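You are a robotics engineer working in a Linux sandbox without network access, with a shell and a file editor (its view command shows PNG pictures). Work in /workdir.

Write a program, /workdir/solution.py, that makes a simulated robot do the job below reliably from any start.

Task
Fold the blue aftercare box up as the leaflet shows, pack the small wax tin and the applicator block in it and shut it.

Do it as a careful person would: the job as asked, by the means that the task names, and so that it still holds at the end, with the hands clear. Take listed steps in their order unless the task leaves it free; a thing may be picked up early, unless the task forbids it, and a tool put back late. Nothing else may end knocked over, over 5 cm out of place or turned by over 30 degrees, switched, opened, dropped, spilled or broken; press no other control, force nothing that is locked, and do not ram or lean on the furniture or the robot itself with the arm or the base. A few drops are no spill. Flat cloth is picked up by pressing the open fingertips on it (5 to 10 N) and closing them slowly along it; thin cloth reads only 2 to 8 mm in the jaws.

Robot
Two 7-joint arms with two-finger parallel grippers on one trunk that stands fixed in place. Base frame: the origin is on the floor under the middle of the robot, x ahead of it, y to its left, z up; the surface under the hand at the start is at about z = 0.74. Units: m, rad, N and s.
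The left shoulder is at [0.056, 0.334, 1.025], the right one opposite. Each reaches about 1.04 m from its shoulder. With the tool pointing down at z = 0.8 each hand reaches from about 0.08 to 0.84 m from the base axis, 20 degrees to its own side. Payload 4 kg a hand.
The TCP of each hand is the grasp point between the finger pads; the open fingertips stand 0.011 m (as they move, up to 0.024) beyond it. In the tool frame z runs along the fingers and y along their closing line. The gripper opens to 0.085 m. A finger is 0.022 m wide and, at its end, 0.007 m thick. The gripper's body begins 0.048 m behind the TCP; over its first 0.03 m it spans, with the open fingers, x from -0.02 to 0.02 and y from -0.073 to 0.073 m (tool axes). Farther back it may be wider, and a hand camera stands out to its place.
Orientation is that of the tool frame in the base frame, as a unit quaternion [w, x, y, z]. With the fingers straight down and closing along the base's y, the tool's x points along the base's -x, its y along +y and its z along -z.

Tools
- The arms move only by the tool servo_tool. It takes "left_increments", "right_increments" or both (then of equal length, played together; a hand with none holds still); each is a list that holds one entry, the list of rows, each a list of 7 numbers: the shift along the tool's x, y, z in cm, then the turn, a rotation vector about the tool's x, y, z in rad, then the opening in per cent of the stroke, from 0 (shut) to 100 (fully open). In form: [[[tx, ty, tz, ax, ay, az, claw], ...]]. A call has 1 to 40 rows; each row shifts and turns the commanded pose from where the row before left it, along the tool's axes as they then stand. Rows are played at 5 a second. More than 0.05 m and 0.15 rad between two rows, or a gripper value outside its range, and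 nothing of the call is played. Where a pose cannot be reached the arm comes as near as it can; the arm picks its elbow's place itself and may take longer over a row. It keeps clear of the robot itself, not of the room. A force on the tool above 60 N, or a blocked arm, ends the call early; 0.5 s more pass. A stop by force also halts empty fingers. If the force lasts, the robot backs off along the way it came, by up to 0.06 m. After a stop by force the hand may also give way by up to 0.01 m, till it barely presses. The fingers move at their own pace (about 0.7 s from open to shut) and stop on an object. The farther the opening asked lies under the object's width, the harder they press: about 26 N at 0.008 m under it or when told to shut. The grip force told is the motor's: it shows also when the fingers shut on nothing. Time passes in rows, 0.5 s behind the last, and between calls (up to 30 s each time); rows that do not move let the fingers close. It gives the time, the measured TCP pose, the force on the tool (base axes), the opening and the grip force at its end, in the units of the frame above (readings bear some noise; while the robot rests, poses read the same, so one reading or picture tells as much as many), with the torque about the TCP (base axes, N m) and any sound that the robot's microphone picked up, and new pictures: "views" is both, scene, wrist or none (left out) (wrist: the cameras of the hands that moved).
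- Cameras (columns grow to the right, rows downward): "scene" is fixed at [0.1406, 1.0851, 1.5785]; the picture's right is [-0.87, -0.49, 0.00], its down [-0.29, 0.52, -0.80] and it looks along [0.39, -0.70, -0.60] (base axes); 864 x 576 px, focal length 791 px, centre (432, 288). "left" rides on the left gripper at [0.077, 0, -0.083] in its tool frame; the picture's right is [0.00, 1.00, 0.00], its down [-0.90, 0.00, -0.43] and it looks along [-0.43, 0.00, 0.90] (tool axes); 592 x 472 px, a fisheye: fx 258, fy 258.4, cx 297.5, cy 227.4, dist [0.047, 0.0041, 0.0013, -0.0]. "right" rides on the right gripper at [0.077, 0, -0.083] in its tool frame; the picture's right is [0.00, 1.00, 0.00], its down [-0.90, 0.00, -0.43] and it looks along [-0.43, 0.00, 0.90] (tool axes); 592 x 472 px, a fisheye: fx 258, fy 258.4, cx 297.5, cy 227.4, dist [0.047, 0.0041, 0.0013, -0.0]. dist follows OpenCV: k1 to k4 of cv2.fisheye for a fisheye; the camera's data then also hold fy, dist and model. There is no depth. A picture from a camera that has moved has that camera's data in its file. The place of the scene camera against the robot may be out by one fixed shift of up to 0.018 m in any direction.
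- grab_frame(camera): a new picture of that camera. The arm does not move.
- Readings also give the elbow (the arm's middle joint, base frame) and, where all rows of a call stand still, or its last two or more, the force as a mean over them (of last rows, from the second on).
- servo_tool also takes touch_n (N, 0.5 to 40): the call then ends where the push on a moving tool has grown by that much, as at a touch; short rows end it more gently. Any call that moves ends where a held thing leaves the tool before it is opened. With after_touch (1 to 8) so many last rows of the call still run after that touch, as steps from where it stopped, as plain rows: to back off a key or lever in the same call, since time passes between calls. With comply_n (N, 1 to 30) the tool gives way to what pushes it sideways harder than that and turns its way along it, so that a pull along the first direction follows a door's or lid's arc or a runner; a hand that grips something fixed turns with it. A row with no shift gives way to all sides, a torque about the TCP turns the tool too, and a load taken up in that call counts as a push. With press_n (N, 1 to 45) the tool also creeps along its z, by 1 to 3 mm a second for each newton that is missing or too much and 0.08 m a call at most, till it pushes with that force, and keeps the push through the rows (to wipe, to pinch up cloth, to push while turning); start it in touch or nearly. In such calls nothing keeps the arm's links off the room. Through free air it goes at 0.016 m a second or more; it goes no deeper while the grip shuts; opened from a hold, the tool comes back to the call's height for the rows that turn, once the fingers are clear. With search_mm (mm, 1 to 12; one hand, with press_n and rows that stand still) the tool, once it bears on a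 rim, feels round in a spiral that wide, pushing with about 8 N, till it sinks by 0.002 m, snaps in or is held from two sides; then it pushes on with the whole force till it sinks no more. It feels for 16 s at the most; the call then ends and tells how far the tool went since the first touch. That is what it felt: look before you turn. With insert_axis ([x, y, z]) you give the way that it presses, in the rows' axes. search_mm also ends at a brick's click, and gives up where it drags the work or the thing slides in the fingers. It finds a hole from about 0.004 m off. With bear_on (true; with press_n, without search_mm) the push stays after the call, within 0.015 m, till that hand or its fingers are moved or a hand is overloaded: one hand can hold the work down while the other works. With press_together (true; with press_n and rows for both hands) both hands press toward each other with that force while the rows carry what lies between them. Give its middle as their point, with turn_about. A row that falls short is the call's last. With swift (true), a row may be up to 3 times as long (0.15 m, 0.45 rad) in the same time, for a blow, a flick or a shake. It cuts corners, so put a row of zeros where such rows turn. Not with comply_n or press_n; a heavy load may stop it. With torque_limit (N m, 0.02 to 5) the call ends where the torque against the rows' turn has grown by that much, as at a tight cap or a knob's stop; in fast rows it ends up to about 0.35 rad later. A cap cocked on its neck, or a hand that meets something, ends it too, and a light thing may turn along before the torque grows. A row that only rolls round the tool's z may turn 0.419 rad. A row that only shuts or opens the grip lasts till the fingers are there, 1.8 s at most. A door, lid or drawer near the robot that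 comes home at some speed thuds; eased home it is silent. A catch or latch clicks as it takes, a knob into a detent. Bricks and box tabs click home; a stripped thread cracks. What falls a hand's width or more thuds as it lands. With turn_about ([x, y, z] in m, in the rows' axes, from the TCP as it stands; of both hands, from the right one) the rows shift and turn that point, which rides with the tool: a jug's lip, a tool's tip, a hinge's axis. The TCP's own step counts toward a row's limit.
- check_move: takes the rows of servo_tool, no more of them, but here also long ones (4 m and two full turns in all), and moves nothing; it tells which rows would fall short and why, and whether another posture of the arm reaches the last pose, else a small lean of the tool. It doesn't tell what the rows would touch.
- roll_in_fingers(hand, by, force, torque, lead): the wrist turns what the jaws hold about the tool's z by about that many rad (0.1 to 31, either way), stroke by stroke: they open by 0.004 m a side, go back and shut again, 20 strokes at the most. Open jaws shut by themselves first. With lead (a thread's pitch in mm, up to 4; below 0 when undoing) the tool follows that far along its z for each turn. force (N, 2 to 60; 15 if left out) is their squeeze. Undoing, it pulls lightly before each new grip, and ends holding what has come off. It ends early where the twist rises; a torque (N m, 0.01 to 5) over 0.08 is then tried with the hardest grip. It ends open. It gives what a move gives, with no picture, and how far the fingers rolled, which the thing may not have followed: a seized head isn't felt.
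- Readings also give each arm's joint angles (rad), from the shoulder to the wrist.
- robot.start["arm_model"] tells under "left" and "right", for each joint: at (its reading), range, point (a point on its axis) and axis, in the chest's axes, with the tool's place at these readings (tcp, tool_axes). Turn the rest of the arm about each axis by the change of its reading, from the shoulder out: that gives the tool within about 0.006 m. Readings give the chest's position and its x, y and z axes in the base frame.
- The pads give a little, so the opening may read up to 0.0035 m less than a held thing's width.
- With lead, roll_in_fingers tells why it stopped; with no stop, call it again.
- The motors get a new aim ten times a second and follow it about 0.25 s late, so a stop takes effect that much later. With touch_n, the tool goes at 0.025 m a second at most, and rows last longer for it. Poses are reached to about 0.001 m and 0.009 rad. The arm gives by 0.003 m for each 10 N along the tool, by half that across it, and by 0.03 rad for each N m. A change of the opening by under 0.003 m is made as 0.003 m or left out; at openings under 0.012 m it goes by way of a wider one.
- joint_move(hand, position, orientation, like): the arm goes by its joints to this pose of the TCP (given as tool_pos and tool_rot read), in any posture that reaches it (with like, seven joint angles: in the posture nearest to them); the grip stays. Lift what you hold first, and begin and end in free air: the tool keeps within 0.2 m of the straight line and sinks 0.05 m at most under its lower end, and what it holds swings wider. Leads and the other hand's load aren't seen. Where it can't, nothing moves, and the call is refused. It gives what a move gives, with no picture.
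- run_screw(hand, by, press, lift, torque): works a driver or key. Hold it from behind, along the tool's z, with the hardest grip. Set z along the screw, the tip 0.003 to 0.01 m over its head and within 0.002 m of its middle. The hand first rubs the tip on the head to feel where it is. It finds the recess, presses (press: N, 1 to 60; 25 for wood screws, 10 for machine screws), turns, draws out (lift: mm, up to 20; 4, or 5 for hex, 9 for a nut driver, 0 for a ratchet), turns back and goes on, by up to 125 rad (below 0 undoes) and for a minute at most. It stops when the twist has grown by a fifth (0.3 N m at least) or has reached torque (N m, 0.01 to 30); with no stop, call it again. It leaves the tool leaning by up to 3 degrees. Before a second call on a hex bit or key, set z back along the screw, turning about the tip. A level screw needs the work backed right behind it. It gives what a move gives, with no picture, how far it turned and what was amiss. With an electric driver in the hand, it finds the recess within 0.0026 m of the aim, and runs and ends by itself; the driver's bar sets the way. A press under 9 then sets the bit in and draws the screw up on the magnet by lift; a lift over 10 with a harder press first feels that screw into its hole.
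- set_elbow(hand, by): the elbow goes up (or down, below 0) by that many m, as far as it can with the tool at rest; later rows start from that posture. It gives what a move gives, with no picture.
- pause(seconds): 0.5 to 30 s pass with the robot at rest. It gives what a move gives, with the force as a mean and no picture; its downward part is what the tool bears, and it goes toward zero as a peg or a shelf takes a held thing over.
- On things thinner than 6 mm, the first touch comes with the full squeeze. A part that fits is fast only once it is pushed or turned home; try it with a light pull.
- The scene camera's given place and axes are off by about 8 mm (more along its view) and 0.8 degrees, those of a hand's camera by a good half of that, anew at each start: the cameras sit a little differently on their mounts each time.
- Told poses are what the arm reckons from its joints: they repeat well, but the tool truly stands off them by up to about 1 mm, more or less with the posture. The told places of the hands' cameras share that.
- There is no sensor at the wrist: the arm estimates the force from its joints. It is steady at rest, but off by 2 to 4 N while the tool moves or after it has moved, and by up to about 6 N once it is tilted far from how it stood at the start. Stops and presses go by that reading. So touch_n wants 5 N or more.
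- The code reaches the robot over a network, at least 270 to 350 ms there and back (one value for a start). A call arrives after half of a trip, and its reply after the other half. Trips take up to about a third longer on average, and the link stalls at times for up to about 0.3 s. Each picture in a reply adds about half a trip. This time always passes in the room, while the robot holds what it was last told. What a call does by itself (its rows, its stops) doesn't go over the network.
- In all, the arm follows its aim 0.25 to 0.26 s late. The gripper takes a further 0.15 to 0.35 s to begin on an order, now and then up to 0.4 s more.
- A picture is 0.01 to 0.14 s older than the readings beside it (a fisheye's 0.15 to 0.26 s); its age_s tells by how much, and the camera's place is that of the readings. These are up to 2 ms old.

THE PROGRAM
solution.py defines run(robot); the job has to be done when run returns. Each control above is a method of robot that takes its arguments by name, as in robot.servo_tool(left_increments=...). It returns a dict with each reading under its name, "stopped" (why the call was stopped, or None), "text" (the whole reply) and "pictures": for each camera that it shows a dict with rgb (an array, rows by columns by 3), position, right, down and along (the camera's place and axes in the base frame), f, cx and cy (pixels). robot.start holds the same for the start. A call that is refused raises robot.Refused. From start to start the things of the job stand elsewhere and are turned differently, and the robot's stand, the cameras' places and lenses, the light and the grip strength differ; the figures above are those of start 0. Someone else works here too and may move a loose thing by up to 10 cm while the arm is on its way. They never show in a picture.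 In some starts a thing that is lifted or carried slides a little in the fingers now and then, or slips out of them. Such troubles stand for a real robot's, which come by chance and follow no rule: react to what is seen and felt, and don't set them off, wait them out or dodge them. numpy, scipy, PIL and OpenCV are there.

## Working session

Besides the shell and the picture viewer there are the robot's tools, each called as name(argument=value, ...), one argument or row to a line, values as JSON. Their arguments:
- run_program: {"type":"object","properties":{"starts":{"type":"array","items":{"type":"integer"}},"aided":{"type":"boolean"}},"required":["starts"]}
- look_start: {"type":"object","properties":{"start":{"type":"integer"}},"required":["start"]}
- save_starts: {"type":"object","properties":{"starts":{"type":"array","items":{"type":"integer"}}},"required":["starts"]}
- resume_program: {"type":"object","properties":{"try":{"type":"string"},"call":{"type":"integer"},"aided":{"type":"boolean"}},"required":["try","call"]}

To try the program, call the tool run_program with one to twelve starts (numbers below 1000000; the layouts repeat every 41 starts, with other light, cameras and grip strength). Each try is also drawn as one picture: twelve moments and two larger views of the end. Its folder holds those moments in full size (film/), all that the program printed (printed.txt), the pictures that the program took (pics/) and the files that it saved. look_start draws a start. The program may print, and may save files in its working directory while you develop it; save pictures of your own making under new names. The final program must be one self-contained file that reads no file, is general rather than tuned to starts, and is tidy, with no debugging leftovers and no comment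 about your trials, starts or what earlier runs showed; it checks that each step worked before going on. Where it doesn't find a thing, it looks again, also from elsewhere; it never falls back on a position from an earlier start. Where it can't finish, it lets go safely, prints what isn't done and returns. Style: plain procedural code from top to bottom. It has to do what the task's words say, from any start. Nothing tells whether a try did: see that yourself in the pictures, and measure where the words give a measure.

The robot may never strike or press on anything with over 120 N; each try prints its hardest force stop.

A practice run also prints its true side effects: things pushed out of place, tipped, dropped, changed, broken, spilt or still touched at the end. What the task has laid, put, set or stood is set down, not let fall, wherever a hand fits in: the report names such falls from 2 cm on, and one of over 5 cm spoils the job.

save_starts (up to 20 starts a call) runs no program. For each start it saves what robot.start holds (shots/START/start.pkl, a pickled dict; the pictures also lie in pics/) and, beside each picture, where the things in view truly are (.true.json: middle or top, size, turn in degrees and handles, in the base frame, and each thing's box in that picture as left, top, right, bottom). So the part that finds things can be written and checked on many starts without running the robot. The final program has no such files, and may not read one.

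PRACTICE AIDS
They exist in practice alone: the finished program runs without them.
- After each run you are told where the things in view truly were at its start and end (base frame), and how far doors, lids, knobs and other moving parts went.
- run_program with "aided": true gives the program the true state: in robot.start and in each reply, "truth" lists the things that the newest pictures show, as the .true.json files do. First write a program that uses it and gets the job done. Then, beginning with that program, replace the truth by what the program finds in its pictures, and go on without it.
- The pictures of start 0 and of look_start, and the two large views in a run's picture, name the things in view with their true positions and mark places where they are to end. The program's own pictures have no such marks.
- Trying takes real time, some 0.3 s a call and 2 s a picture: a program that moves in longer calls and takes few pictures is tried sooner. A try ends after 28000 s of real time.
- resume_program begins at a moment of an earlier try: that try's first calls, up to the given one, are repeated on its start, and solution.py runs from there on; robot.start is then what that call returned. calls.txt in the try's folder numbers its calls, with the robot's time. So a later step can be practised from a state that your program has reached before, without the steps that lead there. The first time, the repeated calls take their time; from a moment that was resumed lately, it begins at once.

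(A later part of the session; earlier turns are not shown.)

```bash
cd /workdir && sed -n 900,1290p solution.py
```

```text
def best_grip(name, hand, place, yaw):
    """The room to spare for the fingers and the camera, and the upright grip that has most of it."""
    half = SIZE[name][1] / 2
    choices = []
    for spin in np.arange(0, 360, 15 if name == 'tin' else 180) + yaw:
        rot = rz(spin) @ DOWN
        fingers = place + np.outer((-half - 22, -half - 8, half + 8, half + 22), rot[:2, 1])
        body = place + vec((100, 0), (50, 0), (0, 0), (-65, 0), (0, 75), (0, -75)) @ rot[:2, :2].T
        spare = min(*card_gap(fingers, 8) - 13, *card_gap(body, 62) - 20, *on_map(room.clear, body),
                    *other_gap(fingers[1:3], name) - 10, 25)
        twist = abs(wrap(spin - MIDDLE_SPIN[hand]))
        choices.append((spare - 0.02 * twist - 5 * max(0, twist - 135), spare, spin))
    _, spare, spin = max(choices)
    return spare, base_pose(*place, 0, spin, 0)[1]


def take(name, hand, place, yaw):
    """Grip a thing from above, first sliding it to where that can be done; tell with which hand."""
    for _ in range(4):
        spare, rot = best_grip(name, hand, place, yaw)
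        if spare > 0 and reach_to(hand, place) < 685 and not under_lid(place):
            break
        slide_thing(hand, name, to_base(PACKED_AT[name])[:2] if in_tray(place) else free_spot(name, hand))
        hand, place, yaw = hover_over(name)
    else:
        raise Trouble(f'the {name} does not lie free to be taken')
    width = SIZE[name][1]
    place, yaw = confirm(watch(hand, at(to_box((*place, TABLE + 200)), rot, 85),
                               at(to_box((*place, TABLE + 115)), rot, 85)), name)
    rot = best_grip(name, hand, place, yaw)[1] if name == 'block' else rot
    gap = width + (10 if in_tray(place) else 22)
    place, _ = confirm(watch(hand, *[at(to_box((*place, TABLE + z)), rot, gap) for z in (75, 62, 50, 38)]), name)
    x, y, _ = to_box((*place, TABLE))
    if go(hand, at((x, y, 30), rot, gap), (at((x, y, 5 + 3 * in_tray(place)), rot, width)[0], rot, gap),
          step=5, touch_n=10)['stopped']:
        raise Trouble(f'the fingers did not get down round the {name}')
    go(hand, *jaws(width - 12))
    if not holds(hand) or opening(hand) > width + 5:
        go(hand, *jaws(gap))
        raise Trouble(f'the {name} did not come into the fingers')
    return hand


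def carry(hand, name, goal, rot=None):
    """Take the load to above a place of the box frame, low over the table and rising only over the card."""
    card = to_box(card_points())
    now = box.axes.T @ arms.aim[hand][1] @ mirror()
    rot = now if rot is None else rot
    spins = [lean_and_spin(hand, box.axes @ each @ mirror())[1] * mirror()[1, 1] for each in (now, rot)]
    path = []
    for t in np.linspace(0, 1, 16):
        point = aimed(hand)[:2] * (1 - t) + goal[:2] * t
        apart = np.maximum(np.linalg.norm(card[:, :2] - point, axis=1) - 70, 0)
        path.append((vec(*point, max(45, (card[:, 2] + 45 - 1.5 * apart).max())),
                     rz((spins[0] - spins[1]) * (1 - t)) @ rot, None))
    try:
        return views_of(go(hand, *path, STAY, STAY, step=25, carrying=True, views='wrist'))
    finally:
        room.things[name] = measured(hand)[0][:2]


def set_down(hand, name):
    """Lower the load till it stands, let go of it and look at it."""
    go(hand, (vec(*aimed(hand)[:2], 21), None, None), step=5, touch_n=8, carrying=True)
    if aimed(hand)[2] > 42:
        raise Trouble(f'the {name} did not go down to its place')
    go(hand, *jaws(SIZE[name][1] + 8), above(hand, 100), step=12)
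    return confirm(watch(hand, above(hand, 130), (None, None, 85)), name)


# ---------------------------------------------------------------- setting out

def slide_box(spot, yaw):
    """Slide and turn the blank with the fingertips of both hands."""
    grips = {F: vec(0, -105, 0), B: vec(0, 175, 0)}

    def over(hand, height, share=0.0):
        place = (box.origin + rz(swing * share) @ box.axes @ grips[hand])[:2] + way * share
        return reaching(hand, place, height)

    def look_from(height):
        paths = {hand: [above(hand, height), over(hand, height), STAY, STAY] for hand in grips}
        return views_of(play(paths, views='wrist'))

    way, swing = vec(0, 0), 0
    for attempt in range(4):
        inspect(look_from(190), cameras=tuple(grips))
        way, swing = spot - box.origin[:2], wrap(yaw - heading(box.axes[:, 0]))
        length = np.linalg.norm(way) + 2.5 * abs(swing)
        if np.linalg.norm(way) < 10 + 5 * attempt and abs(swing) < 3 + attempt:
            return
        if not fit(look_from(45)):
            raise Trouble('the blank is no longer where it was')
        play({hand: [over(hand, 7)] for hand in grips}, step=15)
        shares = np.linspace(0, 1.03 + 6 / length, int(length / 8) + 3)
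        paths = {hand: [over(hand, 7, share) for share in shares] for hand in grips}
        travel = {hand: np.linalg.norm(path[-1][0] - path[0][0]) for hand, path in paths.items()}
        for hand, path in paths.items():
            bear(hand, 7 + 13 * (travel[hand] / max(travel.values())) ** 2)  # the blank pivots under the lighter hand
            paths[hand] = [(point + aimed(hand) - path[0][0], rot, gap) for point, rot, gap in path]
        play(paths)
        for hand in grips:
            let_go(hand, 60)
        box.origin, box.axes = vec(*spot, TABLE), rz(swing) @ box.axes
    raise Trouble('the blank does not follow the fingers')


def find_all():
    """Find the blank, the tin and the block, and map the table round them."""
    global F, B
    views = [] if room.things else views_of(arms.robot.start)
    for more in surveys():
        views += more
        if find_blank(views) and all(find_thing(views, name) for name in SIZE):
            F, B = ('right', 'left') if np.linalg.det(box.axes) > 0 else ('left', 'right')
            return map_table(views)
    raise Trouble('the blank, the tin and the block were not all found')


def set_out():
    """Slide the blank to where both arms reach it, clearing its way first, and true the cameras on it."""
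    for hand in SHOULDER:
        unwind(hand)
    for _ in range(4):
        find_all()
        spot, yaw, way = choose_workplace()
        in_the_way = [name for name, place in room.things.items()
                      if np.linalg.norm(way - place, axis=1).min() < RADIUS[name] + 10]
        if not in_the_way:
            break
        name = max(in_the_way, key=lambda key: np.linalg.norm(room.things[key] - box.origin[:2]))
        hand = take(name, *hover_over(name))
        carry(hand, name, to_box((*free_spot(name, hand, way), TABLE)))
        set_down(hand, name)
    else:
        raise Trouble('there is no room for the blank')
    slide_box(spot, yaw)

    views = []
    for front, back in (
            (at((0, -80, 170), outward(B), 85), at((0, 220, 170), outward(F), 85)),
            (at((-75, -55, 110), ACROSS, 85), at((-75, 175, 110), ACROSS, 85)),
            (at((0, -30, 90), outward(F, 20), 0), at((0, 130, 150), outward(B, 10), 0))):
        views += views_of(play({F: [above(F, 170), front, STAY, STAY], B: [above(B, 170), back, STAY, STAY]},
                               views='wrist'))
    if not find_blank(views):
        raise Trouble('the blank did not lie still')
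    room.workplace = spot, yaw


# ---------------------------------------------------------------- folding the tray

WALLS = [('side', s) for s in SIDES]
WINGS = [('wing', s) for s in SIDES]


def view_from(hand, height, pose):
    """Pictures from a pose over the box; an arm that arrives there twisted is unwound first."""
    views = watch(hand, above(hand, height), pose)
    if not is_twisted(hand):
        return views
    rise(hand)
    unwind(hand)
    return watch(hand, pose)


def examine(hand, height, pose, creases):
    """Inspect the box from a pose or, failing that, from higher up and to one side."""
    (point, rot, gap), before = pose, box.origin
    views = view_from(hand, height, pose)
    try:
        inspect(views, *creases)
    except Trouble:
        inspect(view_from(hand, height, (point + (20, 0, 45), rot, gap)), *creases)
    if arms.holder and np.linalg.norm(box.origin - before) > 18:
        raise Trouble('the box has moved from under the hand')


def overlook(hand, *creases):
    examine(hand, 100, at((0, end_of(hand) * 90, 140), outward(hand, 8), 0), creases)


def put_back():
    """If the open box has strayed from where both arms reach it, draw it back by its near side."""
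    if room.workplace is None or box.angle.get('lid', 0) > 45:
        return
    spot, yaw = room.workplace
    if np.linalg.norm(spot - box.origin[:2]) < 25 and abs(wrap(yaw - heading(box.axes[:, 0]))) < 6:
        return
    clear_hands()
    if box.angle.get(WALLS[0], 0) < 70:
        return slide_box(spot, yaw)
    stand_aside(B)
    overlook(F, *WALLS)
    go(F, at((-78, -10, 120), outward(F), 36), at((-78, -10, 22), outward(F), 36), *jaws(0), step=20)
    if not holds(F):
        raise Trouble('the side of the box did not come into the fingers')
    box.origin, box.axes = vec(*spot, TABLE), rz(yaw) @ mirror()
    go(F, at((-78, -10, 22), outward(F), 0), STAY, step=8)
    go(F, *jaws(36), above(F, 140), step=15)


def lift_edge(hand, rot, spot, edge, inward, length, angle, push=14, squeeze=19):
    """Press a finger's pad against a cut edge that lies on the table and swing the panel up."""
    def pad(inset, height):
        return at((*(edge + inset * inward), height), rot, 40, spot)

    dig = (box.axes @ (*inward, 0))[0] * push / 8  # pushing away from the robot drives the tip down
    holding = aimed(arms.holder)
    go(hand, pad(-9, 65), pad(-9, 10), STAY, pad(-9, 3), pad(-9, -3), STAY, STAY, step=25)
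    level = np.clip(yielded(hand)[2] - 2.5, -0.5, 3)
    for _ in range(3):
        play({hand: [pad(-9, level), pad(-4, level), pad(-2, level), pad(0.5, level), pad(push, level + dig), STAY],
              arms.holder: [STAY] * 7 + [(holding - (push - 8) * vec(*inward, 0), None, None)]}, step=3)
        give = min(-yielded(hand)[:2] @ inward + 1.5, push + 5)
        if level < 1.6 and give > push + 0.5:  # the table's own edge stops the finger short of the card
            back, level = [pad(-9, level)], 2.2
        elif give < 3.5:
            back, level = [pad(push, 9), pad(-9, 9)], level - 1.2
        else:
            break
        play({hand: [*back, pad(-9, level), STAY], arms.holder: [(holding, None, None)]}, step=6)
    else:
        raise Trouble('the finger did not catch the edge')
    arc = []
    for a in (1, 2, 3, 4, *np.linspace(6, angle, 15)):
        radius = length - min(give, squeeze) * (1 - max(0, a - 30) / 80)
        arc.append(pad(push - give + length - radius * cos(a) + min(3, a / 10),
                       level + dig + min(a / 3, 4) - max(0, a - 20) / 10 + radius * sin(a)))
    play({hand: [*arc, STAY], arms.holder: [STAY] * 15 + [(holding, None, None)]}, step=12)


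def lift_side(s):
    rot, spot = outward(B, 18, 9 * s), (11, 20 * s, 0)
    go(B, at((s * 135, 45, 90), rot, 40, spot))
    lift_edge(B, rot, spot, vec(s * 127.5, 15), vec(-s, 0), 51, 78)
    go(B, at((s * 137, 15, 52), rot, 40, spot), step=12)


def bend_side(s):
    """Card springs back by about half, so a crease that is to stand upright is bent nearly double."""
    rot, spot = outward(B, 20, 12 * s), (11, -7 * s, 0)

    def push(a):
        return at((s * (76.5 + 37 * cos(a) + 1.5 * sin(a)), 50, 1.5 + 37 * sin(a) - 1.5 * cos(a)), rot, 0, spot)

    go(B, at((s * 135, 50, 75), rot, 0, spot), STAY, at((s * 135, 50, 8), rot, 0, spot), step=25)
    go(B, *map(push, np.linspace(15, 163 + 3 * s, 17)), *dwell(11), *map(push, range(150, 64, -12)), step=12)
    box.angle.update({('side', s): 87, ('ear', s, -1): -14, ('ear', s, 1): -14})


def fold_sides():
    overlook(B, *WALLS)
    hold_floor(F, -5, 35, 28)
    for _ in range(8):
        overlook(B, *WALLS)
        low = [s for s in SIDES if box.angle['side', s] < 80]
        if not low:
            return let_go(F, 40)
        (lift_side if box.angle['side', low[0]] < 20 else bend_side)(low[0])
    raise Trouble('a side does not stand')


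def fold_ear(hand, s):
    e, side = end_of(hand), box.angle['side', s]

    def push(a, height=14):
        normal = vec(s * cos(a), e * sin(a))
        point = vec(s * (76.5 + 13 * cos(side)), e * 78.2) + 45 * vec(-s * sin(a), e * cos(a))
        point += normal * (1.5 + abs(normal) @ (8, 11))
        return at((*point, height), outward(hand, 14, -s * np.clip((a - 95) / 3, 0, 20)), 0)

    first = box.angle['ear', s, e] - 25 - 0.8 * max(0, 85 - side)
    go(hand, above(hand, 100), push(first, 75), push(first), step=25)
    go(hand, *map(push, np.linspace(first, 163, 18)), *dwell(7), *map(push, np.linspace(150, 62, 8)),
       push(62, 75), step=14)
    box.angle['ear', s, e] = 88


def fold_ears(hand):
    holder = F if hand == B else B
    ears = [('ear', s, end_of(hand)) for s in SIDES]
    overlook(hand, *WALLS, *ears)
    hold_floor(holder, end_of(holder) * 38, 30, 22)
    for _ in range(3):
        overlook(hand, *WALLS, *ears)
        loose = [ear for ear in ears if box.angle[ear] < 78]
        if not loose:
            return
        for ear in loose:
            fold_ear(hand, ear[1])
    raise Trouble('an ear does not stay folded in')


def fold_back_ears():
    fold_ears(B)
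    let_go(F, 90)


def fold_front_ears():
    fold_ears(F)


def raise_front():
    """Stand the end panel up, take it, and swing the front wall up with it."""
    if arms.holder != B:
        overlook(F, 'front', 'inner')
        hold_floor(B, 38, 30, 22)
    if box.angle.get('front', 0) > 25:
        return
    rot, spot = rx(9) @ ACROSS, (0, 20, 0)

    def carry(a, gap=0):
        return at((0, -81.5 - 54.4 * cos(a), 29 + 53 * sin(a)), rot, gap)

    go(F, at((0, -196, 110), outward(F, 8), 40), at((0, -196, 80), rot, 40, spot))
    lift_edge(F, rot, spot, vec(0, -188), vec(0, 1), 51, 84)
    go(F, at((0, -139, 29), rot, 40, spot), at((0, -139, 29), rot, 20, (0, 10, 0)), carry(0), *jaws(0), step=8)
    if opening(F) < 1.5:
        raise Trouble('the end panel did not come up')
    go(F, *map(carry, range(5, 91, 5)), *dwell(4))
    if opening(F) < 1.5:
        raise Trouble('the end panel slipped out of the fingers')
    go(F, *map(carry, (80, 70, 60)))
    go(F, *jaws(30), at((0, -109, 115), rot, 30), step=15)
    box.angle.update(front=50, inner=22)


def roll_over():
    """F rolls the end panel over the ears till it holds the doubled front wall."""
    def roll(front, fold):
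        """A fingertip curls up if it is shoved along the card, so it keeps to one spot of the panel."""
        point = vec(33, -81.6, 1.5) + rx(-front) @ (vec(0, -57, 0) + rx(-fold) @ (0, -41, 0))
        gap = 4 + 41 * sin(max(fold, 90))
        return at(point, rx(np.interp(fold, (45, 90, 165), (25, 14, 0))) @ ACROSS, gap, (0, -gap / 2, 0))

    def outer_finger(y, z, lean, gap):
        return at((33, y, z), rx(lean) @ ACROSS, gap, (0, gap / 2, 0))

    rest = np.clip(box.angle.get('top', 0) + box.angle['inner'], 20, 90)
    if rest < 60:
        go(F, above(F, 130), at((33, -180, 130), rx(25) @ ACROSS, 45), roll(25, rest), step=25)
        lift = [roll(front, rest) for front in range(30, 91, 10)]
    else:
        go(F, above(F, 130), outer_finger(-150, 110, 30, 80), outer_finger(-145, 28, 30, 80), step=25)
        lift = [outer_finger(*pose) for pose in np.linspace((-85, 38, 30, 80), (-87, 42, 45, 47), 10)]
    go(F, *lift, *[roll(90, a) for a in np.arange(rest, 105, 8)],
       *[roll(90, a) for a in (110, 120, 128, 135) for _ in range(3)], at((33, -69, 12), ACROSS, 33), STAY, step=7)
    for _ in range(4):
        go(F, at((33, -73, 11), ACROSS, 24), at((33, -78.4, 11), ACROSS, 9), *jaws(0), STAY, step=3)
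        if opening(F) < 13:
            break
        go(F, at((33, opening(F) / 2 - 84, 11), ACROSS, opening(F) + 6), *dwell(1), step=3)
    if not 7 < opening(F) < 13:
        raise Trouble('the end panel did not roll over')


def press_tabs():
    """B presses across the top of the doubled wall while F eases its grip, so that the tabs find their slots."""
    def finger(y, z, gap=0):
        return at((-59, y, z), rz(-25) @ outward(B, 0, -21), gap, (0, -7, 0))

    let_go(B, 90)
    go(B, finger(38, 90))
    arms.clicks = 0
    for push in (42, 46, 50, 54):
        go(B, finger(-77, 80), finger(-77, 62))
        bear(B, push)
        for gap in (14, 0, 14, 0):
            if arms.clicks < 2:
                go(F, *jaws(gap))
        let_go(B, 100)
        if arms.clicks >= 2:
            break
    go(B, finger(38, 90), finger(120, 170, 40))
    go(F, *jaws(30), above(F, 110), step=15)
    if arms.clicks < 2:
        raise Trouble('the tabs did not click home')


def lock_front():
    if arms.holder != B:
        overlook(F, *WALLS, 'front', 'inner')
        hold_floor(B, 38, 30, 22)
    try:
        roll_over()
        box.angle.update({'front': 90, 'top': 80, 'inner': 98, **dict.fromkeys(WALLS, 88)})
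        press_tabs()
    except Trouble:
        box.angle.update(front=50, top=30, inner=68)
        raise
```

```bash
cd /workdir && sed -n 1290,1560p solution.py; ls dev
```

```text
        raise
    box.angle.update({'front': 90, 'top': 92, 'inner': 88, **dict.fromkeys(WALLS, 90),
                      ('ear', -1, -1): 90, ('ear', 1, -1): 90})


# ---------------------------------------------------------------- folding the lid

RESTING = (31, 14)  # about where the back wall and the lid stay by themselves once raised


def lid_grip(back, lid, gap=0, along=138):
    """B on the middle of the lid's end, its fingers along the lid."""
    return at(on_lid(back, lid, 0, along, 0), rx(back + lid - 90) @ ACROSS, gap)


def swing_lid(start, end):
    return [lid_grip(*angles) for angles in np.linspace(start, end, 12)]


def hold_tray(*creases):
    """F holds the tray down and B looks at the lid."""
    over_lid = at((-70, 190, 230), ACROSS, 85)
    if arms.holder != F:
        examine(B, 250, over_lid, creases)
        hold_floor(F, -32, 25, 22)
    examine(B, 250, over_lid, creases)


def raise_back():
    hold_tray('back', 'lid')
    if box.angle['back'] + box.angle['lid'] < 6:
        rot, spot = rx(-9) @ ACROSS, (0, -20, 0)
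        lift_edge(B, rot, spot, vec(0, 327.5), vec(0, -1), 195, 45, push=9, squeeze=4.5)
        go(B, *[at(on_lid(0, a, 0, along, 0), rot, 40, spot) for a, along in ((35, 194), (28, 220))], step=12)
    rot = rx(-45) @ ACROSS

    def under(lid, along, gap):
        return at(on_lid(0, lid, 0, along, -2), rot, gap, (0, -gap / 2, 0))

    go(B, under(25, 235, 85), under(3.5, 215, 85), under(3.5, 183, 85), under(15, 182, 85), under(25, 175, 60),
       under(35, 160, 40), under(45, 138, 30), under(45, 138, 15), lid_grip(0, 45), *jaws(0), step=15)
    if opening(B) < 1.5:
        raise Trouble('the lid did not come into the fingers')
    go(B, *swing_lid((0, 45), (88, 2)), *dwell(1), *swing_lid((88, 2), RESTING))
    if opening(B) < 1.5:
        raise Trouble('the lid slipped out of the fingers')
    go(B, *jaws(60), lid_grip(*RESTING, 60, 230))
    box.angle['back'], box.angle['lid'] = RESTING


def see_lid(*creases):
    """The angles of the back wall and the lid; if these have sunk too low to be taken, they are raised."""
    hold_tray('back', 'lid', *creases)
    if box.angle['back'] + box.angle['lid'] < 28:
        raise_back()
        hold_tray('back', 'lid', *creases)
    return box.angle['back'], box.angle['lid']


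def break_wing(s, back, lid):
    """B takes a wing from its end and rolls it about its crease."""
    def roll(a, gap=0, along=108):
        point = on_lid(back, lid, s * (72 + 26 * cos(a)), along, 26 * sin(a))
        return at(point, rx(back + lid - 90) @ rz(-s * a) @ ACROSS, gap)

    go(B, roll(0, 70, 235), roll(0, 70), *jaws(0), STAY)
    if opening(B) < 1.5:
        raise Trouble('a wing did not come into the fingers')
    go(B, *map(roll, range(7, 113, 7)), STAY, *map(roll, range(104, 55, -8)))
    go(B, *jaws(20), roll(56, 20, 235))
    box.angle['wing', s] = 56


def bend_wing(s, back, lid):
    """F presses a wing over against the lid that B holds."""
    def touch(x, off, tilt=8):
        return at(on_lid(back, lid, s * x, 112, off), rx(back + lid) @ ry(s * tilt) @ outward(F, -12), 0,
                  (-11, 7 * s, 0))

    def push(a):
        radius = 28 + max(0, a - 130) / 8
        return touch(72 + radius * cos(a) + 1.5 * sin(a), radius * sin(a) - 1.5 * cos(a))

    go(F, touch(110, 65, 4), touch(110, 18))
    go(F, *map(push, np.linspace(40, 174, 18)), *dwell(8), *map(push, range(160, 69, -15)), touch(92, 70, 0),
       step=12)
    box.angle['wing', s] = 90


def fold_wings():
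    rest, upright = see_lid(*WINGS), (73, 17)
    for s in SIDES:
        if box.angle['wing', s] < 40:
            break_wing(s, rest[0] + 2, rest[1] + 2)
            rest = see_lid(*WINGS)
    go(B, lid_grip(*rest, 75, 235), lid_grip(*rest, 75), *jaws(0), STAY)
    if opening(B) < 1.5:
        raise Trouble('the lid did not come into the fingers')
    go(B, *swing_lid(rest, upright), STAY)
    let_go(F, 95)
    go(F, at((0, -60, 130), outward(F, 40), 0), at((0, -10, 160), outward(F, 78), 0))
    for s in SIDES:
        if box.angle['wing', s] < 85:
            bend_wing(s, *upright)
    go(F, at((0, -40, 140), outward(F, 60), 0))
    go(B, *swing_lid(upright, RESTING))
    go(B, *jaws(50), lid_grip(*RESTING, 50, 235))
    box.angle['back'], box.angle['lid'] = RESTING
    hold_tray('back', 'lid', *WINGS)
    if min(box.angle[wing] for wing in WINGS) < 85:
        raise Trouble('a wing does not stay folded')


def fold_flap():
    """Fold the flap only a little past square: its spring is what will keep the lid shut."""
    if arms.holder != F:
        see_lid('flap')

    def grip(back, lid, flap, gap=0, out=13):
        point = on_lid(back, lid, 0, 153, 0) + rx(back + lid + flap) @ (0, out, 0)
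        return at(point, rx(back + lid + flap - 90) @ ACROSS, gap)

    start = [box.angle.get(name, 0) for name in ('back', 'lid', 'flap')]
    folded, raised, rest = (12, 18, 100), (52, 14, 55), (*RESTING, 55)
    go(B, grip(*start, 70, 80), grip(*start, 70), *jaws(0), STAY)
    if opening(B) < 1.5:
        raise Trouble('the flap did not come into the fingers')
    go(B, *[grip(*a) for a in np.linspace(start, folded, 15)], STAY, STAY,
       *[grip(*a) for a in np.linspace(folded, raised, 8)], *[grip(*a) for a in np.linspace(raised, rest, 5)])
    go(B, *jaws(30), grip(*rest, 30, 70))
    box.angle['flap'] = 55
    hold_tray('back', 'lid', 'flap')
    if box.angle['flap'] < 35:
        raise Trouble('the flap does not stay folded')
    clear_hands()


# ---------------------------------------------------------------- packing

def is_packed(name, place, yaw):
    """Whether the thing lies where the flap, the wings and the fingers all get past it."""
    x, y, _ = abs(to_box((*place, TABLE)) - PACKED_AT[name])
    return x < 18 and y < 8 and (name == 'tin' or abs(wrap(yaw - heading(box.axes[:, 0]), 180)) < 20)


def look_at_box():
    play({hand: [above(hand, 230)] for hand in (F, B)})
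    paths = {F: [at((0, -110, 215), outward(F, 10), 70), at((0, -110, 150), outward(F, 10), 70), STAY, STAY],
             B: [at((-70, 150, 230), ACROSS, 85), STAY, STAY]}
    inspect(views_of(play(paths, views='wrist')), 'back', 'lid')


def pack(name):
    look_at_box()
    hand, place, yaw = hover_over(name)
    if is_packed(name, place, yaw):
        return
    hand = take(name, hand, place, yaw)
    taken_from = measured(hand)[0]
    rot = ACROSS if name == 'block' else outward(hand) @ rz(180)
    try:
        for _ in range(3):
            inspect(carry(hand, name, PACKED_AT[name], rot))
            if np.linalg.norm((aimed(hand) - PACKED_AT[name])[:2]) < 4:
                break
        seen = set_down(hand, name)
    except Trouble:
        if holds(hand):
            carry(hand, name, to_box(taken_from))
        raise
    if not is_packed(name, *seen):
        raise Trouble(f'the {name} does not lie well in the box')


def pack_tin():
    pack('tin')


def pack_block():
    pack('block')


# ---------------------------------------------------------------- shutting

def straddle(lid):
    """B's rear finger stays behind the back wall while its front finger pushes the lid to this angle."""
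    rear = vec(0, 81.5, 40)
    front = min((on_lid(90, lid, 0, along, -1.5) for along in np.arange(60, 100, 0.25)),
                key=lambda point: abs(np.linalg.norm(point - rear) - 86))
    return at(rear, rx(-heading((rear[1] - front[1], front[2] - rear[2]))) @ ACROSS, 85, (0, -42.5, 0))


def tuck_flap(bend):
    """F bends the flap in and leads it behind the front wall while B lowers the lid; tell if it went in."""
    def fingertips(y, z):
        return at((0, y, z), outward(F, 42), 0, HEEL)

    def tuck(lid, flap):
        crease = on_lid(90, lid, 0, 153, 0)
        return fingertips(*(crease + rx(90 + lid + flap) @ (0, min(28, crease[2] - 69), -1.5))[1:])

    go(F, fingertips(-130, 155), fingertips(-84, 152), STAY)
    go(F, fingertips(-84, 124), *[tuck(60, flap) for flap in (75, 86, 96, 106)], STAY, step=6)
    lids = np.linspace(60, 79, 12)
    flaps = np.interp(lids, (60, 69, 74, 79), (106, bend, bend, 100))
    play({B: list(map(straddle, lids)), F: list(map(tuck, lids, flaps))})
    view, = watch(F, fingertips(-100, 72), fingertips(-125, 120), at((-70, -85, 160), ACROSS, 0))
    outside = to_base([[(x, -94, 62) for x in range(-40, 41, 10)]])
    return np.median(sample(view.blue, project(view, outside))) < 0.1


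def shut():
    def stop(y, z):
        return at((0, y, z), outward(F, 42), 70, HEEL)

    def behind(y, z, lean):
        return at((0, y, z), rx(-lean) @ ACROSS, 85, (0, -42.5, 0))

    look_at_box()
    go(F, stop(-105, 80), stop(-95, 45), stop(-86, 45), step=20)
    go(B, behind(365, 200, 40), behind(365, 15, 50), STAY)
    go(B, behind(230, 15, 55), behind(150, 18, 60), behind(108, 20, 64), behind(94, 28, 62), straddle(60), STAY, step=12)
    go(F, stop(-125, 55))
    for bend in (112, 120, 128):
        if tuck_flap(bend):
            break
        go(B, *map(straddle, range(76, 59, -4)))
    else:
        raise Trouble('the flap did not go in behind the front wall')
    go(B, *map(straddle, range(80, 92)), STAY)
    go(F, at((0, -90, 130), outward(F, 20), 0, TOE))
    go(F, *[at((0, -55, z), outward(F, 20), 0, TOE) for z in (75, 60, 56, 53, 52)], *dwell(10), step=12)
    go(B, (aimed(B) + (0, 12, 10), None, None), (aimed(B) + (0, 20, 50), None, None), step=6)
    let_go(F, 110)
    box.angle.update(back=89, lid=92, flap=88)
    look_at_box()
    if box.angle['lid'] < 80:
        raise Trouble('the lid does not stay down')


STEPS = (('set the blank out', set_out), ('fold up the sides', fold_sides),
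         ('fold in the back ears', fold_back_ears), ('fold in the front ears', fold_front_ears),
         ('raise the front wall', raise_front), ('roll the front wall over and lock it', lock_front),
         ('raise the back wall', raise_back), ('fold the wings', fold_wings), ('fold the flap', fold_flap),
         ('pack the tin', pack_tin), ('pack the block', pack_block), ('shut the lid', shut))


def run(robot):
    arms.robot, arms.reading = robot, robot.start
    arms.aim = {hand: (*measured(hand), min(85, opening(hand))) for hand in SHOULDER}
    for number, (task, step) in enumerate(STEPS):
        for _ in range(TRIES):
            try:
                put_back()
                step()
                break
            except (Trouble, ValueError, cv2.error) as trouble:
                print(f'Trying to {task}: {trouble}')
                clear_hands()
        else:
            print('Not done:', '; '.join(name for name, _ in STEPS[number:]))
            return
    print('The box is folded, packed and shut.')
build.py
cam.py
e1.py
e10.py
e10b.py
e11.py
e12.py
e12b.py
e13.py
e14.py
e14b.py
e15.py
e16.py
e17.py
e18.py
e2.py
e3.py
e4.py
e5.py
e6.py
e7.py
e7b.py
e7c.py
e7d.py
e8.py
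e8b.py
e9.py
ed.py
final_v1.py
geo.py
hand.py
harness.py
l
lib0.py
lib1.py
lib2.py
m.png
m2.png
mont.py
ratio.py
src_v1
src_v2
src_v3
sum.py
sumry.py
t1.py
t10.py
t11.py
t12.py
t13.py
t2.py
t3.py
t4.py
t5.py
t6.py
t7.py
t8.py
t9.py
top.py
vt.py
x1.py
x2.py
x20.py
x3.py
x40.py
x41.py
x42.py
x43.py
x44.py
x45.py
x46.py
x47.py
x48.py
```

```bash
cd /workdir && cat dev/build.py; cat dev/l; cat dev/mont.py; ls runs/103_start2020/pics | grep png | tr '\n' ' '; sed -n 1,40p dev/t13.py
```

```text
import sys,glob,base64,zlib
# build.py [final] | key=value: last=N tries=N pics=a,b state=RUN:CALL
src=''.join(open(f).read() for f in sorted(glob.glob('/workdir/src/[a-y]_*.py')))
if sys.argv[1:]!=['final']:
    o=dict(a.split('=') for a in sys.argv[1:]); st=''
    if 'state' in o:
        r,c=o['state'].split(':'); r,_,sn=r.partition('.'); f=sorted(glob.glob(f"/workdir/runs/{int(r):03d}_start{sn or '*'}/state_*{c}*.pkl"))[0]; print(f); st=base64.b64encode(zlib.compress(open(f,'rb').read())).decode()
    src+=f"\n_LAST={o.get('last',99)}; _TRIES={o.get('tries',1)}; _PICS={o.get('pics','').split(',')}; _SPLIT={o.get('split','').split(',')}; _STATE={st!r}\n"+open('/workdir/dev/harness.py').read()
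    if 'exp' in o: src+=open(f"/workdir/dev/{o['exp']}.py").read()
open('/workdir/solution.py','w').write(src); compile(src,'s','exec')
#!/bin/bash
# l run[:start] [from-regex] [nlines] [width]
r=${1%%.*}; s=""; [[ $1 == *.* ]] && s="start${1##*.}"
d=$(ls -d /workdir/runs/$(printf %03d $r)_${s:-*} | tail -1); echo $d
sed -n "/${2:-.}/,\$p" $d/dev.log | head -${3:-400} | sed -E 's/stopped in row ([0-9]+) \([a-z]+ hand\): the force on the tool changed.*/TOUCH \1/; s/stopped in row ([0-9]+) \([a-z]+ hand\): the held thing left.*/LEFT \1/; s/\[ +/[/g; s/ +/ /g; s/-0([] ])/0\1/g; s/ \]/]/g' | cut -c1-${4:-170}
import sys,glob,os
from PIL import Image, ImageDraw
# usage: mont.py cols scale files...   (files relative to latest run or with run prefix N:)
cols=int(sys.argv[1]); sc=float(sys.argv[2])
last=sorted(glob.glob('/workdir/runs/*'))[-1]
fs=[]
for a in sys.argv[3:]:
    if ':' in a: n,a=a.split(':'); n,_,st=n.partition('.'); last=glob.glob(f"/workdir/runs/{int(n):03d}_start{st or '*'}")[0]
    fs+=sorted(glob.glob(f'{last}/{a}' if '/' in a else f'{last}/pics/{a}*.png'))
ims=[Image.open(f).convert('RGB') for f in fs]
w=int(max(i.width for i in ims)*sc); h=int(max(i.height for i in ims)*sc)
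M=Image.new('RGB',(w*cols,h*((len(ims)+cols-1)//cols)))
for k,(i,f) in enumerate(zip(ims,fs)):
    i=i.resize((int(i.width*sc),int(i.height*sc)),Image.LANCZOS).point(lambda v:int(255*(v/255)**0.75)); ImageDraw.Draw(i).text((3,3),os.path.basename(f),fill=(255,255,0)); M.paste(i,(k%cols*w,k//cols*h))
M.save('/workdir/dev/m.png'); print(M.size,len(ims))
000_left.png 000_right.png 000_scene.png 004_left.png 004_right.png 004_scene.png 007_left.png 008_left.png 010_left.png 014_left.png 018_left.png 020_left.png 020_right.png 020_scene.png 021_left.png 021_right.png 023_left.png 023_right.png 037_left.png 037_right.png 039_left.png 039_right.png 051_left.png 051_right.png 052_left.png 052_right.png 054_left.png 054_right.png 055_left.png 055_right.png 057_left.png 062_left.png 062_right.png 070_left.png 070_right.png 077_left.png 077_right.png 084_left.png 084_right.png 091_left.png 091_right.png 094_left.png 099_left.png 099_right.png 108_left.png 108_right.png 111_right.png 115_left.png 115_right.png 124_left.png 124_right.png 139_right.png 157_right.png 174_right.png 192_right.png 209_right.png 239_left.png 243_left.png 243_right.png 252_left.png 252_right.png 257_left.png 257_right.png 261_left.png 261_right.png 277_left.png 281_left.png 281_right.png 290_right.png 295_left.png 299_left.png 299_right.png 303_left.png 303_right.png 313_left.png 313_right.png 315_left.png 316_left.png 317_left.png 320_left.png 323_left.png 325_left.png 325_right.png 328_left.png 330_left.png 332_left.png 342_left.png 342_right.png 345_left.png 355_left.png 355_right.png 357_left.png 368_left.png 368_right.png 370_left.png 380_left.png 380_right.png 382_left.png 393_left.png 393_right.png 395_left.png 405_left.png 405_right.png 408_left.png 418_left.png 418_right.png 420_left.png import numpy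 as np,sys,glob
src=''.join(open(f).read() for f in sorted(glob.glob('/workdir/src/[a-y]_*.py'))); exec(src)
rows=[l.split() for l in open(sys.argv[1])]
rows=[r for r in rows if len(r)==5 and r[0] not in('set_out','pack_tin','pack_block')]
for (x,y,yaw) in((548,128,0),(532,224,0),(452,-16,4),(484,32,-8),(524,-113,12),(600,50,0),(500,100,-15)):
    o=vec(x,y,TABLE); out=f'{x},{y},{yaw}: '
    for h,sh,W in(('F',SHOULDER['right'],FRONT_WRISTS),('B',SHOULDER['left'],BACK_WRISTS)):
        R=[r for r in rows if r[1]==h]; P=np.array([r[2:] for r in R],float)
        d=np.linalg.norm(o+P@rz(yaw).T-sh,axis=1); m=np.linalg.norm(o+W@rz(yaw).T-sh,axis=1)
        out+=f'\n   {h} near {d.min():.0f}/{m.min():.0f} {R[d.argmin()][0]} {P[d.argmin()]} far {d.max():.0f}/{m.max():.0f} {R[d.argmax()][0]} {P[d.argmax()]}'
    print(out)
```

View /workdir/runs/103_start2020/film.png

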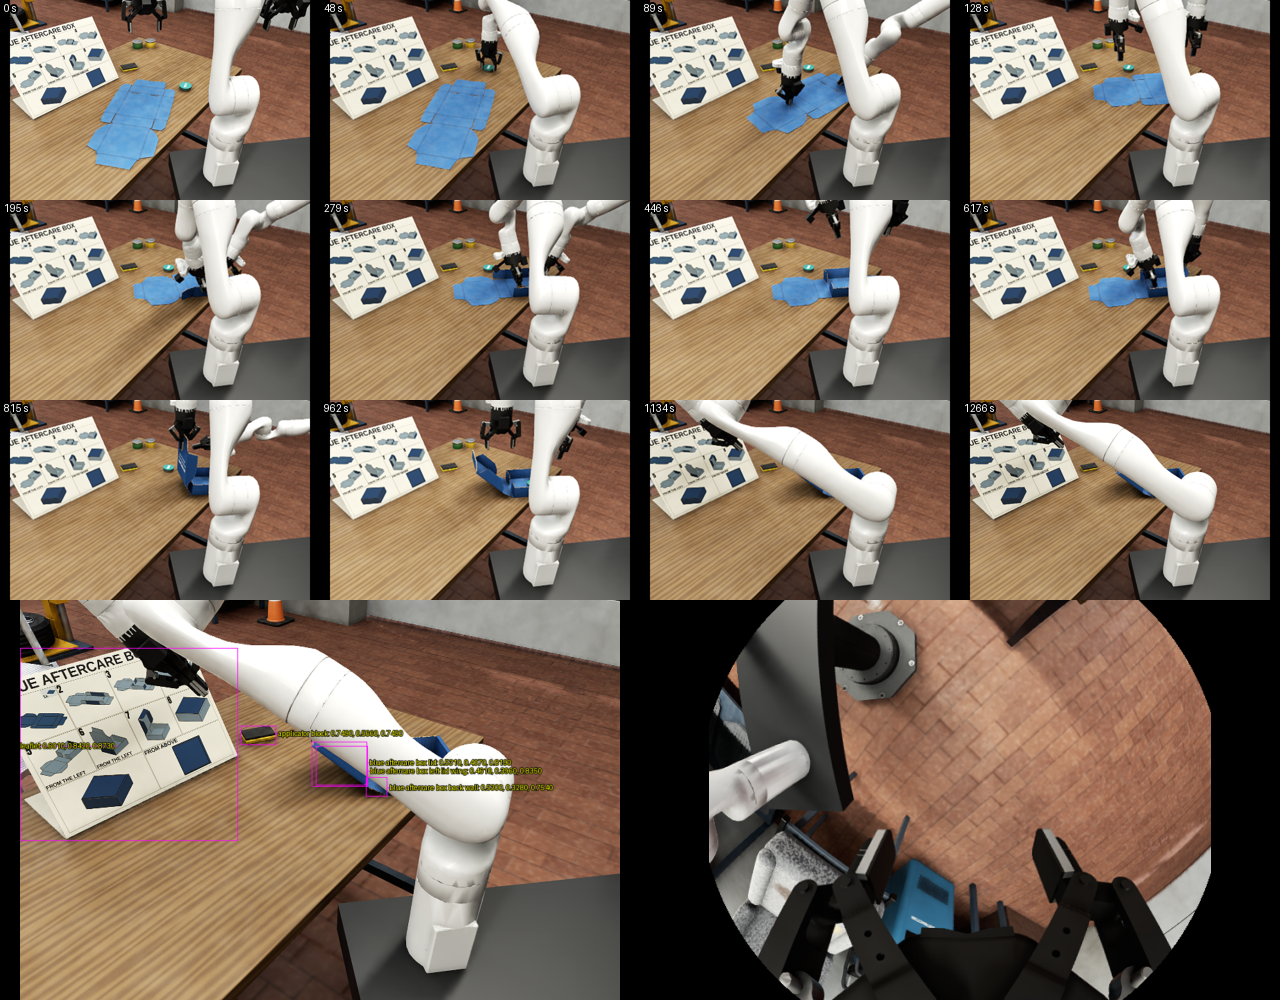

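```bash
cd /workdir && python3 dev/mont.py 4 0.62 103.2020:325_left 103.2020:328 103.2020:330 103.2020:332 103.2020:342_left 103.2020:345 103.2020:357 103.2020:370; cat dev/t6.py | head -40; cat dev/harness.py
```

```text
(1468, 584) 8
exec(open('/workdir/dev/vt.py').read())
ims=[]
for a in sys.argv[1:]:
    r,_,c=a.partition(':')
    vs,d=insp(r,c)
    try: inspect(vs,*d['cr'])
    except Trouble: print('BAD')
    ims+=[tile(v) for v in vs]
sheet(ims,min(3,len(ims)))

# ======== dev harness (not part of the final program)
import pickle as _pk, base64 as _b64, sys as _sys, json as _json
np.set_printoptions(precision=1,suppress=True,linewidth=200)
_D=SimpleNamespace(calls=0,T={},log=open('dev.log','w'),t=0,insp=[])
_N={'front wall':'front','wall top':'top','inner wall':'inner','back wall':'back','lid':'lid','lid flap':'flap'}
for _s,_w in((-1,'left'),(1,'right')):
    _N[_w+' side']=('side',_s); _N[_w+' lid wing']=('wing',_s); _N[_w+' front ear']=('ear',_s,-1); _N[_w+' back ear']=('ear',_s,1)
def _p(*a): print(*a,file=_D.log,flush=True)
def _nm(k): return k if isinstance(k,str) else k[0][0]+''.join('-+'[x>0] for x in k[1:])
def _ang():
    m=int(mirror()[1,1]); return {(k if isinstance(k,str) else (k[0],k[1]*m,*k[2:])):_D.T[n]['now'] for n,k in _N.items() if n in _D.T}
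def _tb():
    b=_D.T.get('blue aftercare box')
    return '' if not b else f"box{to_box(np.array(b['centre'])*1000)} {wrap(b['yaw']+90-heading(box.axes[:,1])):.1f}d t{b['tilt']}"
class _Rob:
    def __init__(s,r): s.r=r; s.start=r.start; s.Refused=r.Refused; s.old={}
    def __getattr__(s,n):
        def f(**k):
            fr=_sys._getframe(1); names=[]
            while fr and fr.f_code.co_name not in('run','g'):
                if fr.f_code.co_name not in('play','go','watch','look','<listcomp>'): names.append(f'{fr.f_code.co_name}')
                fr=fr.f_back
            if n=='servo_tool' and 'views' not in k and set(names[:1])&set(_PICS): k['views']='wrist'
            r=getattr(s.r,n)(**k); _D.calls+=1
            new={t['name'].replace('blue aftercare box ',''):t for t in r.get('truth') or []}
            if r['pictures']: _D.T={**{n:t for n,t in _D.T.items() if 'now' not in t},**new}
            o=f"{_D.calls} {r.get('time_s',0):.0f}s {'<'.join(names[:2])}"
            if n=='servo_tool':
                arms.reading=r
                for h in(F,B):
                    if h+'_increments' in k and h!=arms.holder: o+=f" {'F' if h==F else 'B'}{to_box(measured(h)[0])} e{yielded(h)} f{force(h).round()} o{opening(h):.1f}/{r[h+'_finger_force']:.0f}"
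                if arms.holder: o+=f" hold{to_box(measured(arms.holder)[0])[:2]}{force(arms.holder).round()}"
                o+=' '+(r['stopped'] or '')[:90]+' '.join(l[:170] for l in r['text'].split('\n') if not l.startswith(('time_s','left_','right_','chest','left joints','right joints','stopped in','stops so')))
            _p(o.replace('. ',' ').replace('.]',']').replace('  ',' '))
            if new and r['pictures']:
                a=_ang(); _p('     T',' '.join(f'{_nm(k)}={v:.1f}' for k,v in a.items() if abs(v-s.old.get(k,0))>0.45),_tb()); s.old.update(a)
            return r
        return f
_inspect=inspect
def inspect(views,*cr,**kw):
    _D.insp.append(dict(call=_D.calls,views=[(v.name,v.data) for v in views],box=_pk.dumps(box),mount=dict(mount),cr=cr,T=dict(_D.T),ang=_ang())); _pk.dump(_D.insp[-1],open(f'insp_{_D.calls:03d}.pkl','wb'))
    try: _inspect(views,*cr,**kw)
    finally: a=_ang(); _p('   SEE',_tb(),' '.join(f'{_nm(k)} {box.angle.get(k,0):.0f}/{a.get(k,-99):.0f}' for k in cr))
_find=find_thing
def find_thing(views,name,*a):
    r=_find(views,name,*a); t=_D.T.get({'tin':'small wax tin','block':'applicator block'}[name])
    if a: _pk.dump(dict(views=[(v.name,v.data) for v in views],name=name,at=a[0][170,170],mount=dict(mount),T=t,r=r),open(f'find_{_D.calls:03d}.pkl','wb'))
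    _p('   SEE',name,r and r[0],r and t and (r[0]-np.array(t['centre'][:2])*1000,round(wrap(r[1]-t['yaw'],180)),t['centre'][2],t['tilt'])); return r
def _wrap(i,f):
    def g():
        _pk.dump((box,mount,room,arms.aim,arms.holder,F,B,_D.calls,i),open(f'state_{_D.calls:03d}_{f.__name__}.pkl','wb'))
        _p(f'== {f.__name__} at call {_D.calls}',box.origin[:2],f'{heading(box.axes[:,0]):.1f}',*([mount['left'],mount['right']] if i==1 else []))
        _p('   J',*[np.array(arms.reading.get(h+'_joint angles',[0])) for h in(F,B)])
        try: f()
        except Trouble as e: _p('== TROUBLE',e); raise
    return g
_run=run
def run(robot):
    global STEPS,F,B,TRIES
    first=0; TRIES=_TRIES
    steps=[(n,_wrap(i,f)) for i,(n,f) in enumerate(STEPS)]
    if _STATE:
        import zlib
        b,m,r,aim,holder,F,B,_D.calls,first=_pk.loads(zlib.decompress(_b64.b64decode(_STATE)))
        vars(box).update(vars(b)); mount.update(m); vars(room).update(vars(r))
        def restore(): arms.aim=aim; arms.holder=holder
        STEPS=[('restore',restore)]+([('experiment',experiment)] if 'experiment' in globals() else steps[first:_LAST])
    else: STEPS=steps[:_LAST]
    _run(_Rob(robot))

def peek(*c): return [v for k in (c or (B,)) for v in views_of(arms.robot.grab_frame(camera=k))]
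def mark(name='mark',i=0): _pk.dump((box,mount,room,arms.aim,arms.holder,F,B,_D.calls,i),open(f'state_{_D.calls:03d}_{name}.pkl','wb'))

_go=go
def go(hand,*w,**k):
    if _sys._getframe(1).f_code.co_name in _SPLIT:
        for i in range(1,len(w)-1):
            if w[i] is STAY and w[i-1] is STAY and w[i+1] is not STAY:
                _go(hand,*w[:i+1],**{**k,'views':'wrist'}); return _go(hand,*w[i+1:],**k)
    return _go(hand,*w,**k)

_rows=rows_for; _W=open('wrists.txt','w')
def rows_for(hand,poses):
    fr=_sys._getframe(1); st=''
    while fr:
        if fr.f_code.co_name=='g': st=fr.f_locals['f'].__name__
        fr=fr.f_back
    for p,r,_ in poses: print(st,'F' if hand==F else 'B',*to_box(p-310*r[:,2]).round().astype(int),file=_W)
    _W.flush(); return _rows(hand,poses)
```

View /workdir/dev/m.png

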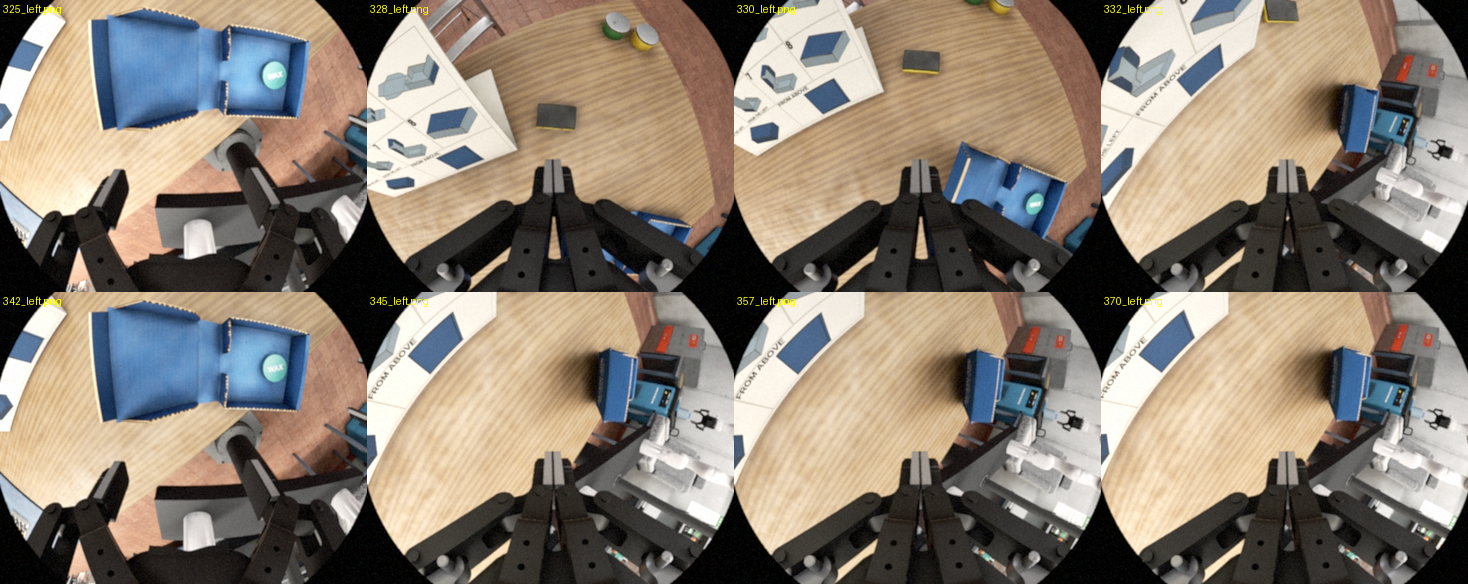

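```bash
cd /workdir && cat dev/vt.py; cat dev/t8.py | head -40; ls runs/*/find_*.pkl | wc -l; cat runs/103_start2020/pics/328_left.json | head -c 900
```

```text
import sys,glob,json,time,pickle
import numpy as np,cv2
from PIL import Image
np.set_printoptions(precision=1,suppress=True,linewidth=200)
exec(''.join(open(f).read() for f in sorted(glob.glob('/workdir/src/[a-y]_*.py'))))
def ld(pat):
    out=[]
    r,p=pat.split(':')
    for f in sorted(glob.glob(f'{rdir(r)}/pics/{p}*.png')):
        d=json.load(open(f[:-3]+'json')); d['rgb']=np.array(Image.open(f).convert('RGB'))
        v=views_of({'pictures':{f[:-4].split('_')[-1]:d}})[0]; v.file=f.split('/')[-1]; out.append(v)
    return out
def draw(views,cols=3,width=3,sc=1.0):
    ims=[]
    for v in views:
        im=np.ascontiguousarray((255*(v.data['rgb']/255)**0.8).astype(np.uint8)); im=cv2.resize(im,None,fx=sc,fy=sc)
        pl=panel_places(box.origin,box.axes,box.angle); m=match_edges(v,pl,width)
        P=np.einsum('nij,nj->ni',pl[0][EDGE_PANEL],m.flat)+pl[1][EDGE_PANEL]; px=project(v,P)
        for p,f,b in zip(px,m.found,m.missing): cv2.circle(im,tuple(int(round((a+.5)*sc-.5)) for a in p),1 if f or b else 0,(0,255,0) if f else (255,0,0) if b else (255,255,255),-1)
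        cv2.putText(im,getattr(v,'file',''),(3,14),0,0.45,(255,255,0),1)
        ims.append(cv2.resize(im,(int(592*sc),int(472*sc))))
    while len(ims)%cols: ims.append(ims[0]*0)
    cv2.imwrite('/workdir/dev/m.png',np.vstack([np.hstack(ims[i:i+cols]) for i in range(0,len(ims),cols)])[...,::-1])
def rdir(run):
    r,_,s=str(run).partition('.'); return glob.glob(f"/workdir/runs/{int(r):03d}_start{s or '*'}")[0]
def insp(run,call=None,true=False):
    call=int(call or sorted(glob.glob(rdir(run)+'/insp_*'))[-1][-7:-4])
    d=pickle.load(open(f'{rdir(run)}/insp_{call:03d}.pkl','rb'))
    vars(box).update(vars(pickle.loads(d['box']))); mount.update(d['mount'])
    vs=[views_of({'pictures':{n:p}})[0] for n,p in d['views']]
    for v in vs: v.file=f'{run}:{call} {v.name}'
    if true: box.angle.update(d['ang'])
    return vs,d
def tile(v,width=3,sc=1.0,crop=None):
    im=np.ascontiguousarray((255*(v.data['rgb']/255)**0.8).astype(np.uint8)); im=cv2.resize(im,None,fx=sc,fy=sc)
    pl=panel_places(box.origin,box.axes,box.angle); m=match_edges(v,pl,width)
    P=np.einsum('nij,nj->ni',pl[0][EDGE_PANEL],m.flat)+pl[1][EDGE_PANEL]; px=project(v,P)
    for p,f,b in zip(px,m.found,m.missing): cv2.circle(im,tuple(int(round((a+.5)*sc-.5)) for a in p),1 if f or b else 0,(0,255,0) if f else (255,0,0) if b else (255,255,255),-1)
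    im=cv2.resize(im,(int(592*sc),int(472*sc)))
    if crop: im=np.ascontiguousarray(im[int(crop[1]*sc):int(crop[3]*sc),int(crop[0]*sc):int(crop[2]*sc)])
    cv2.putText(im,getattr(v,'file',''),(3,14),0,0.45,(255,255,0),1); return im
def sheet(ims,cols):
    while len(ims)%cols: ims.append(ims[0]*0)
    cv2.imwrite('/workdir/dev/m.png',np.vstack([np.hstack(ims[i:i+cols]) for i in range(0,len(ims),cols)])[...,::-1])
exec(open('dev/vt.py').read())
sys.path.insert(0,'dev'); from geo import truth,pose
for s in range(41):
    T=truth(s); vs=views_of(pickle.load(open(f'shots/{s}/start.pkl','rb'))); c,a=pose(T); t=time.time()
    for k in mount: mount[k]=np.zeros(6)
    room.things={}; ok=find_blank(vs); e=box.origin[:2]-c[:2]*1000; ea=wrap(heading(box.axes[:,1])-90-np.degrees(a))
    o=f"{s} {'' if ok and np.abs(e).max()<7 and abs(ea)<1 else (ok,e,round(ea))}"
    for n,k in(('small wax tin','tin'),('applicator block','block')):
        r=find_thing(vs,k); tc=np.array(T[n]['centre'][:2])*1000
        if r is None or np.abs(r[0]-tc).max()>14: o+=f" {k} {None if r is None else r[0]-tc}"
    print(o,end='|')
print(time.time()-t)
601
{"position": [0.7043, 0.5617, 1.0793], "right": [0.3315, -0.9434, 0.0052], "down": [-0.9434, -0.3314, 0.0094], "along": [-0.0072, -0.008, -0.9999], "f": 258.0, "cx": 297.5, "cy": 227.4, "fy": 258.4, "dist": [0.047, 0.0041, 0.0013, -0.0], "model": "fisheye", "age_s": 0.193}
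```

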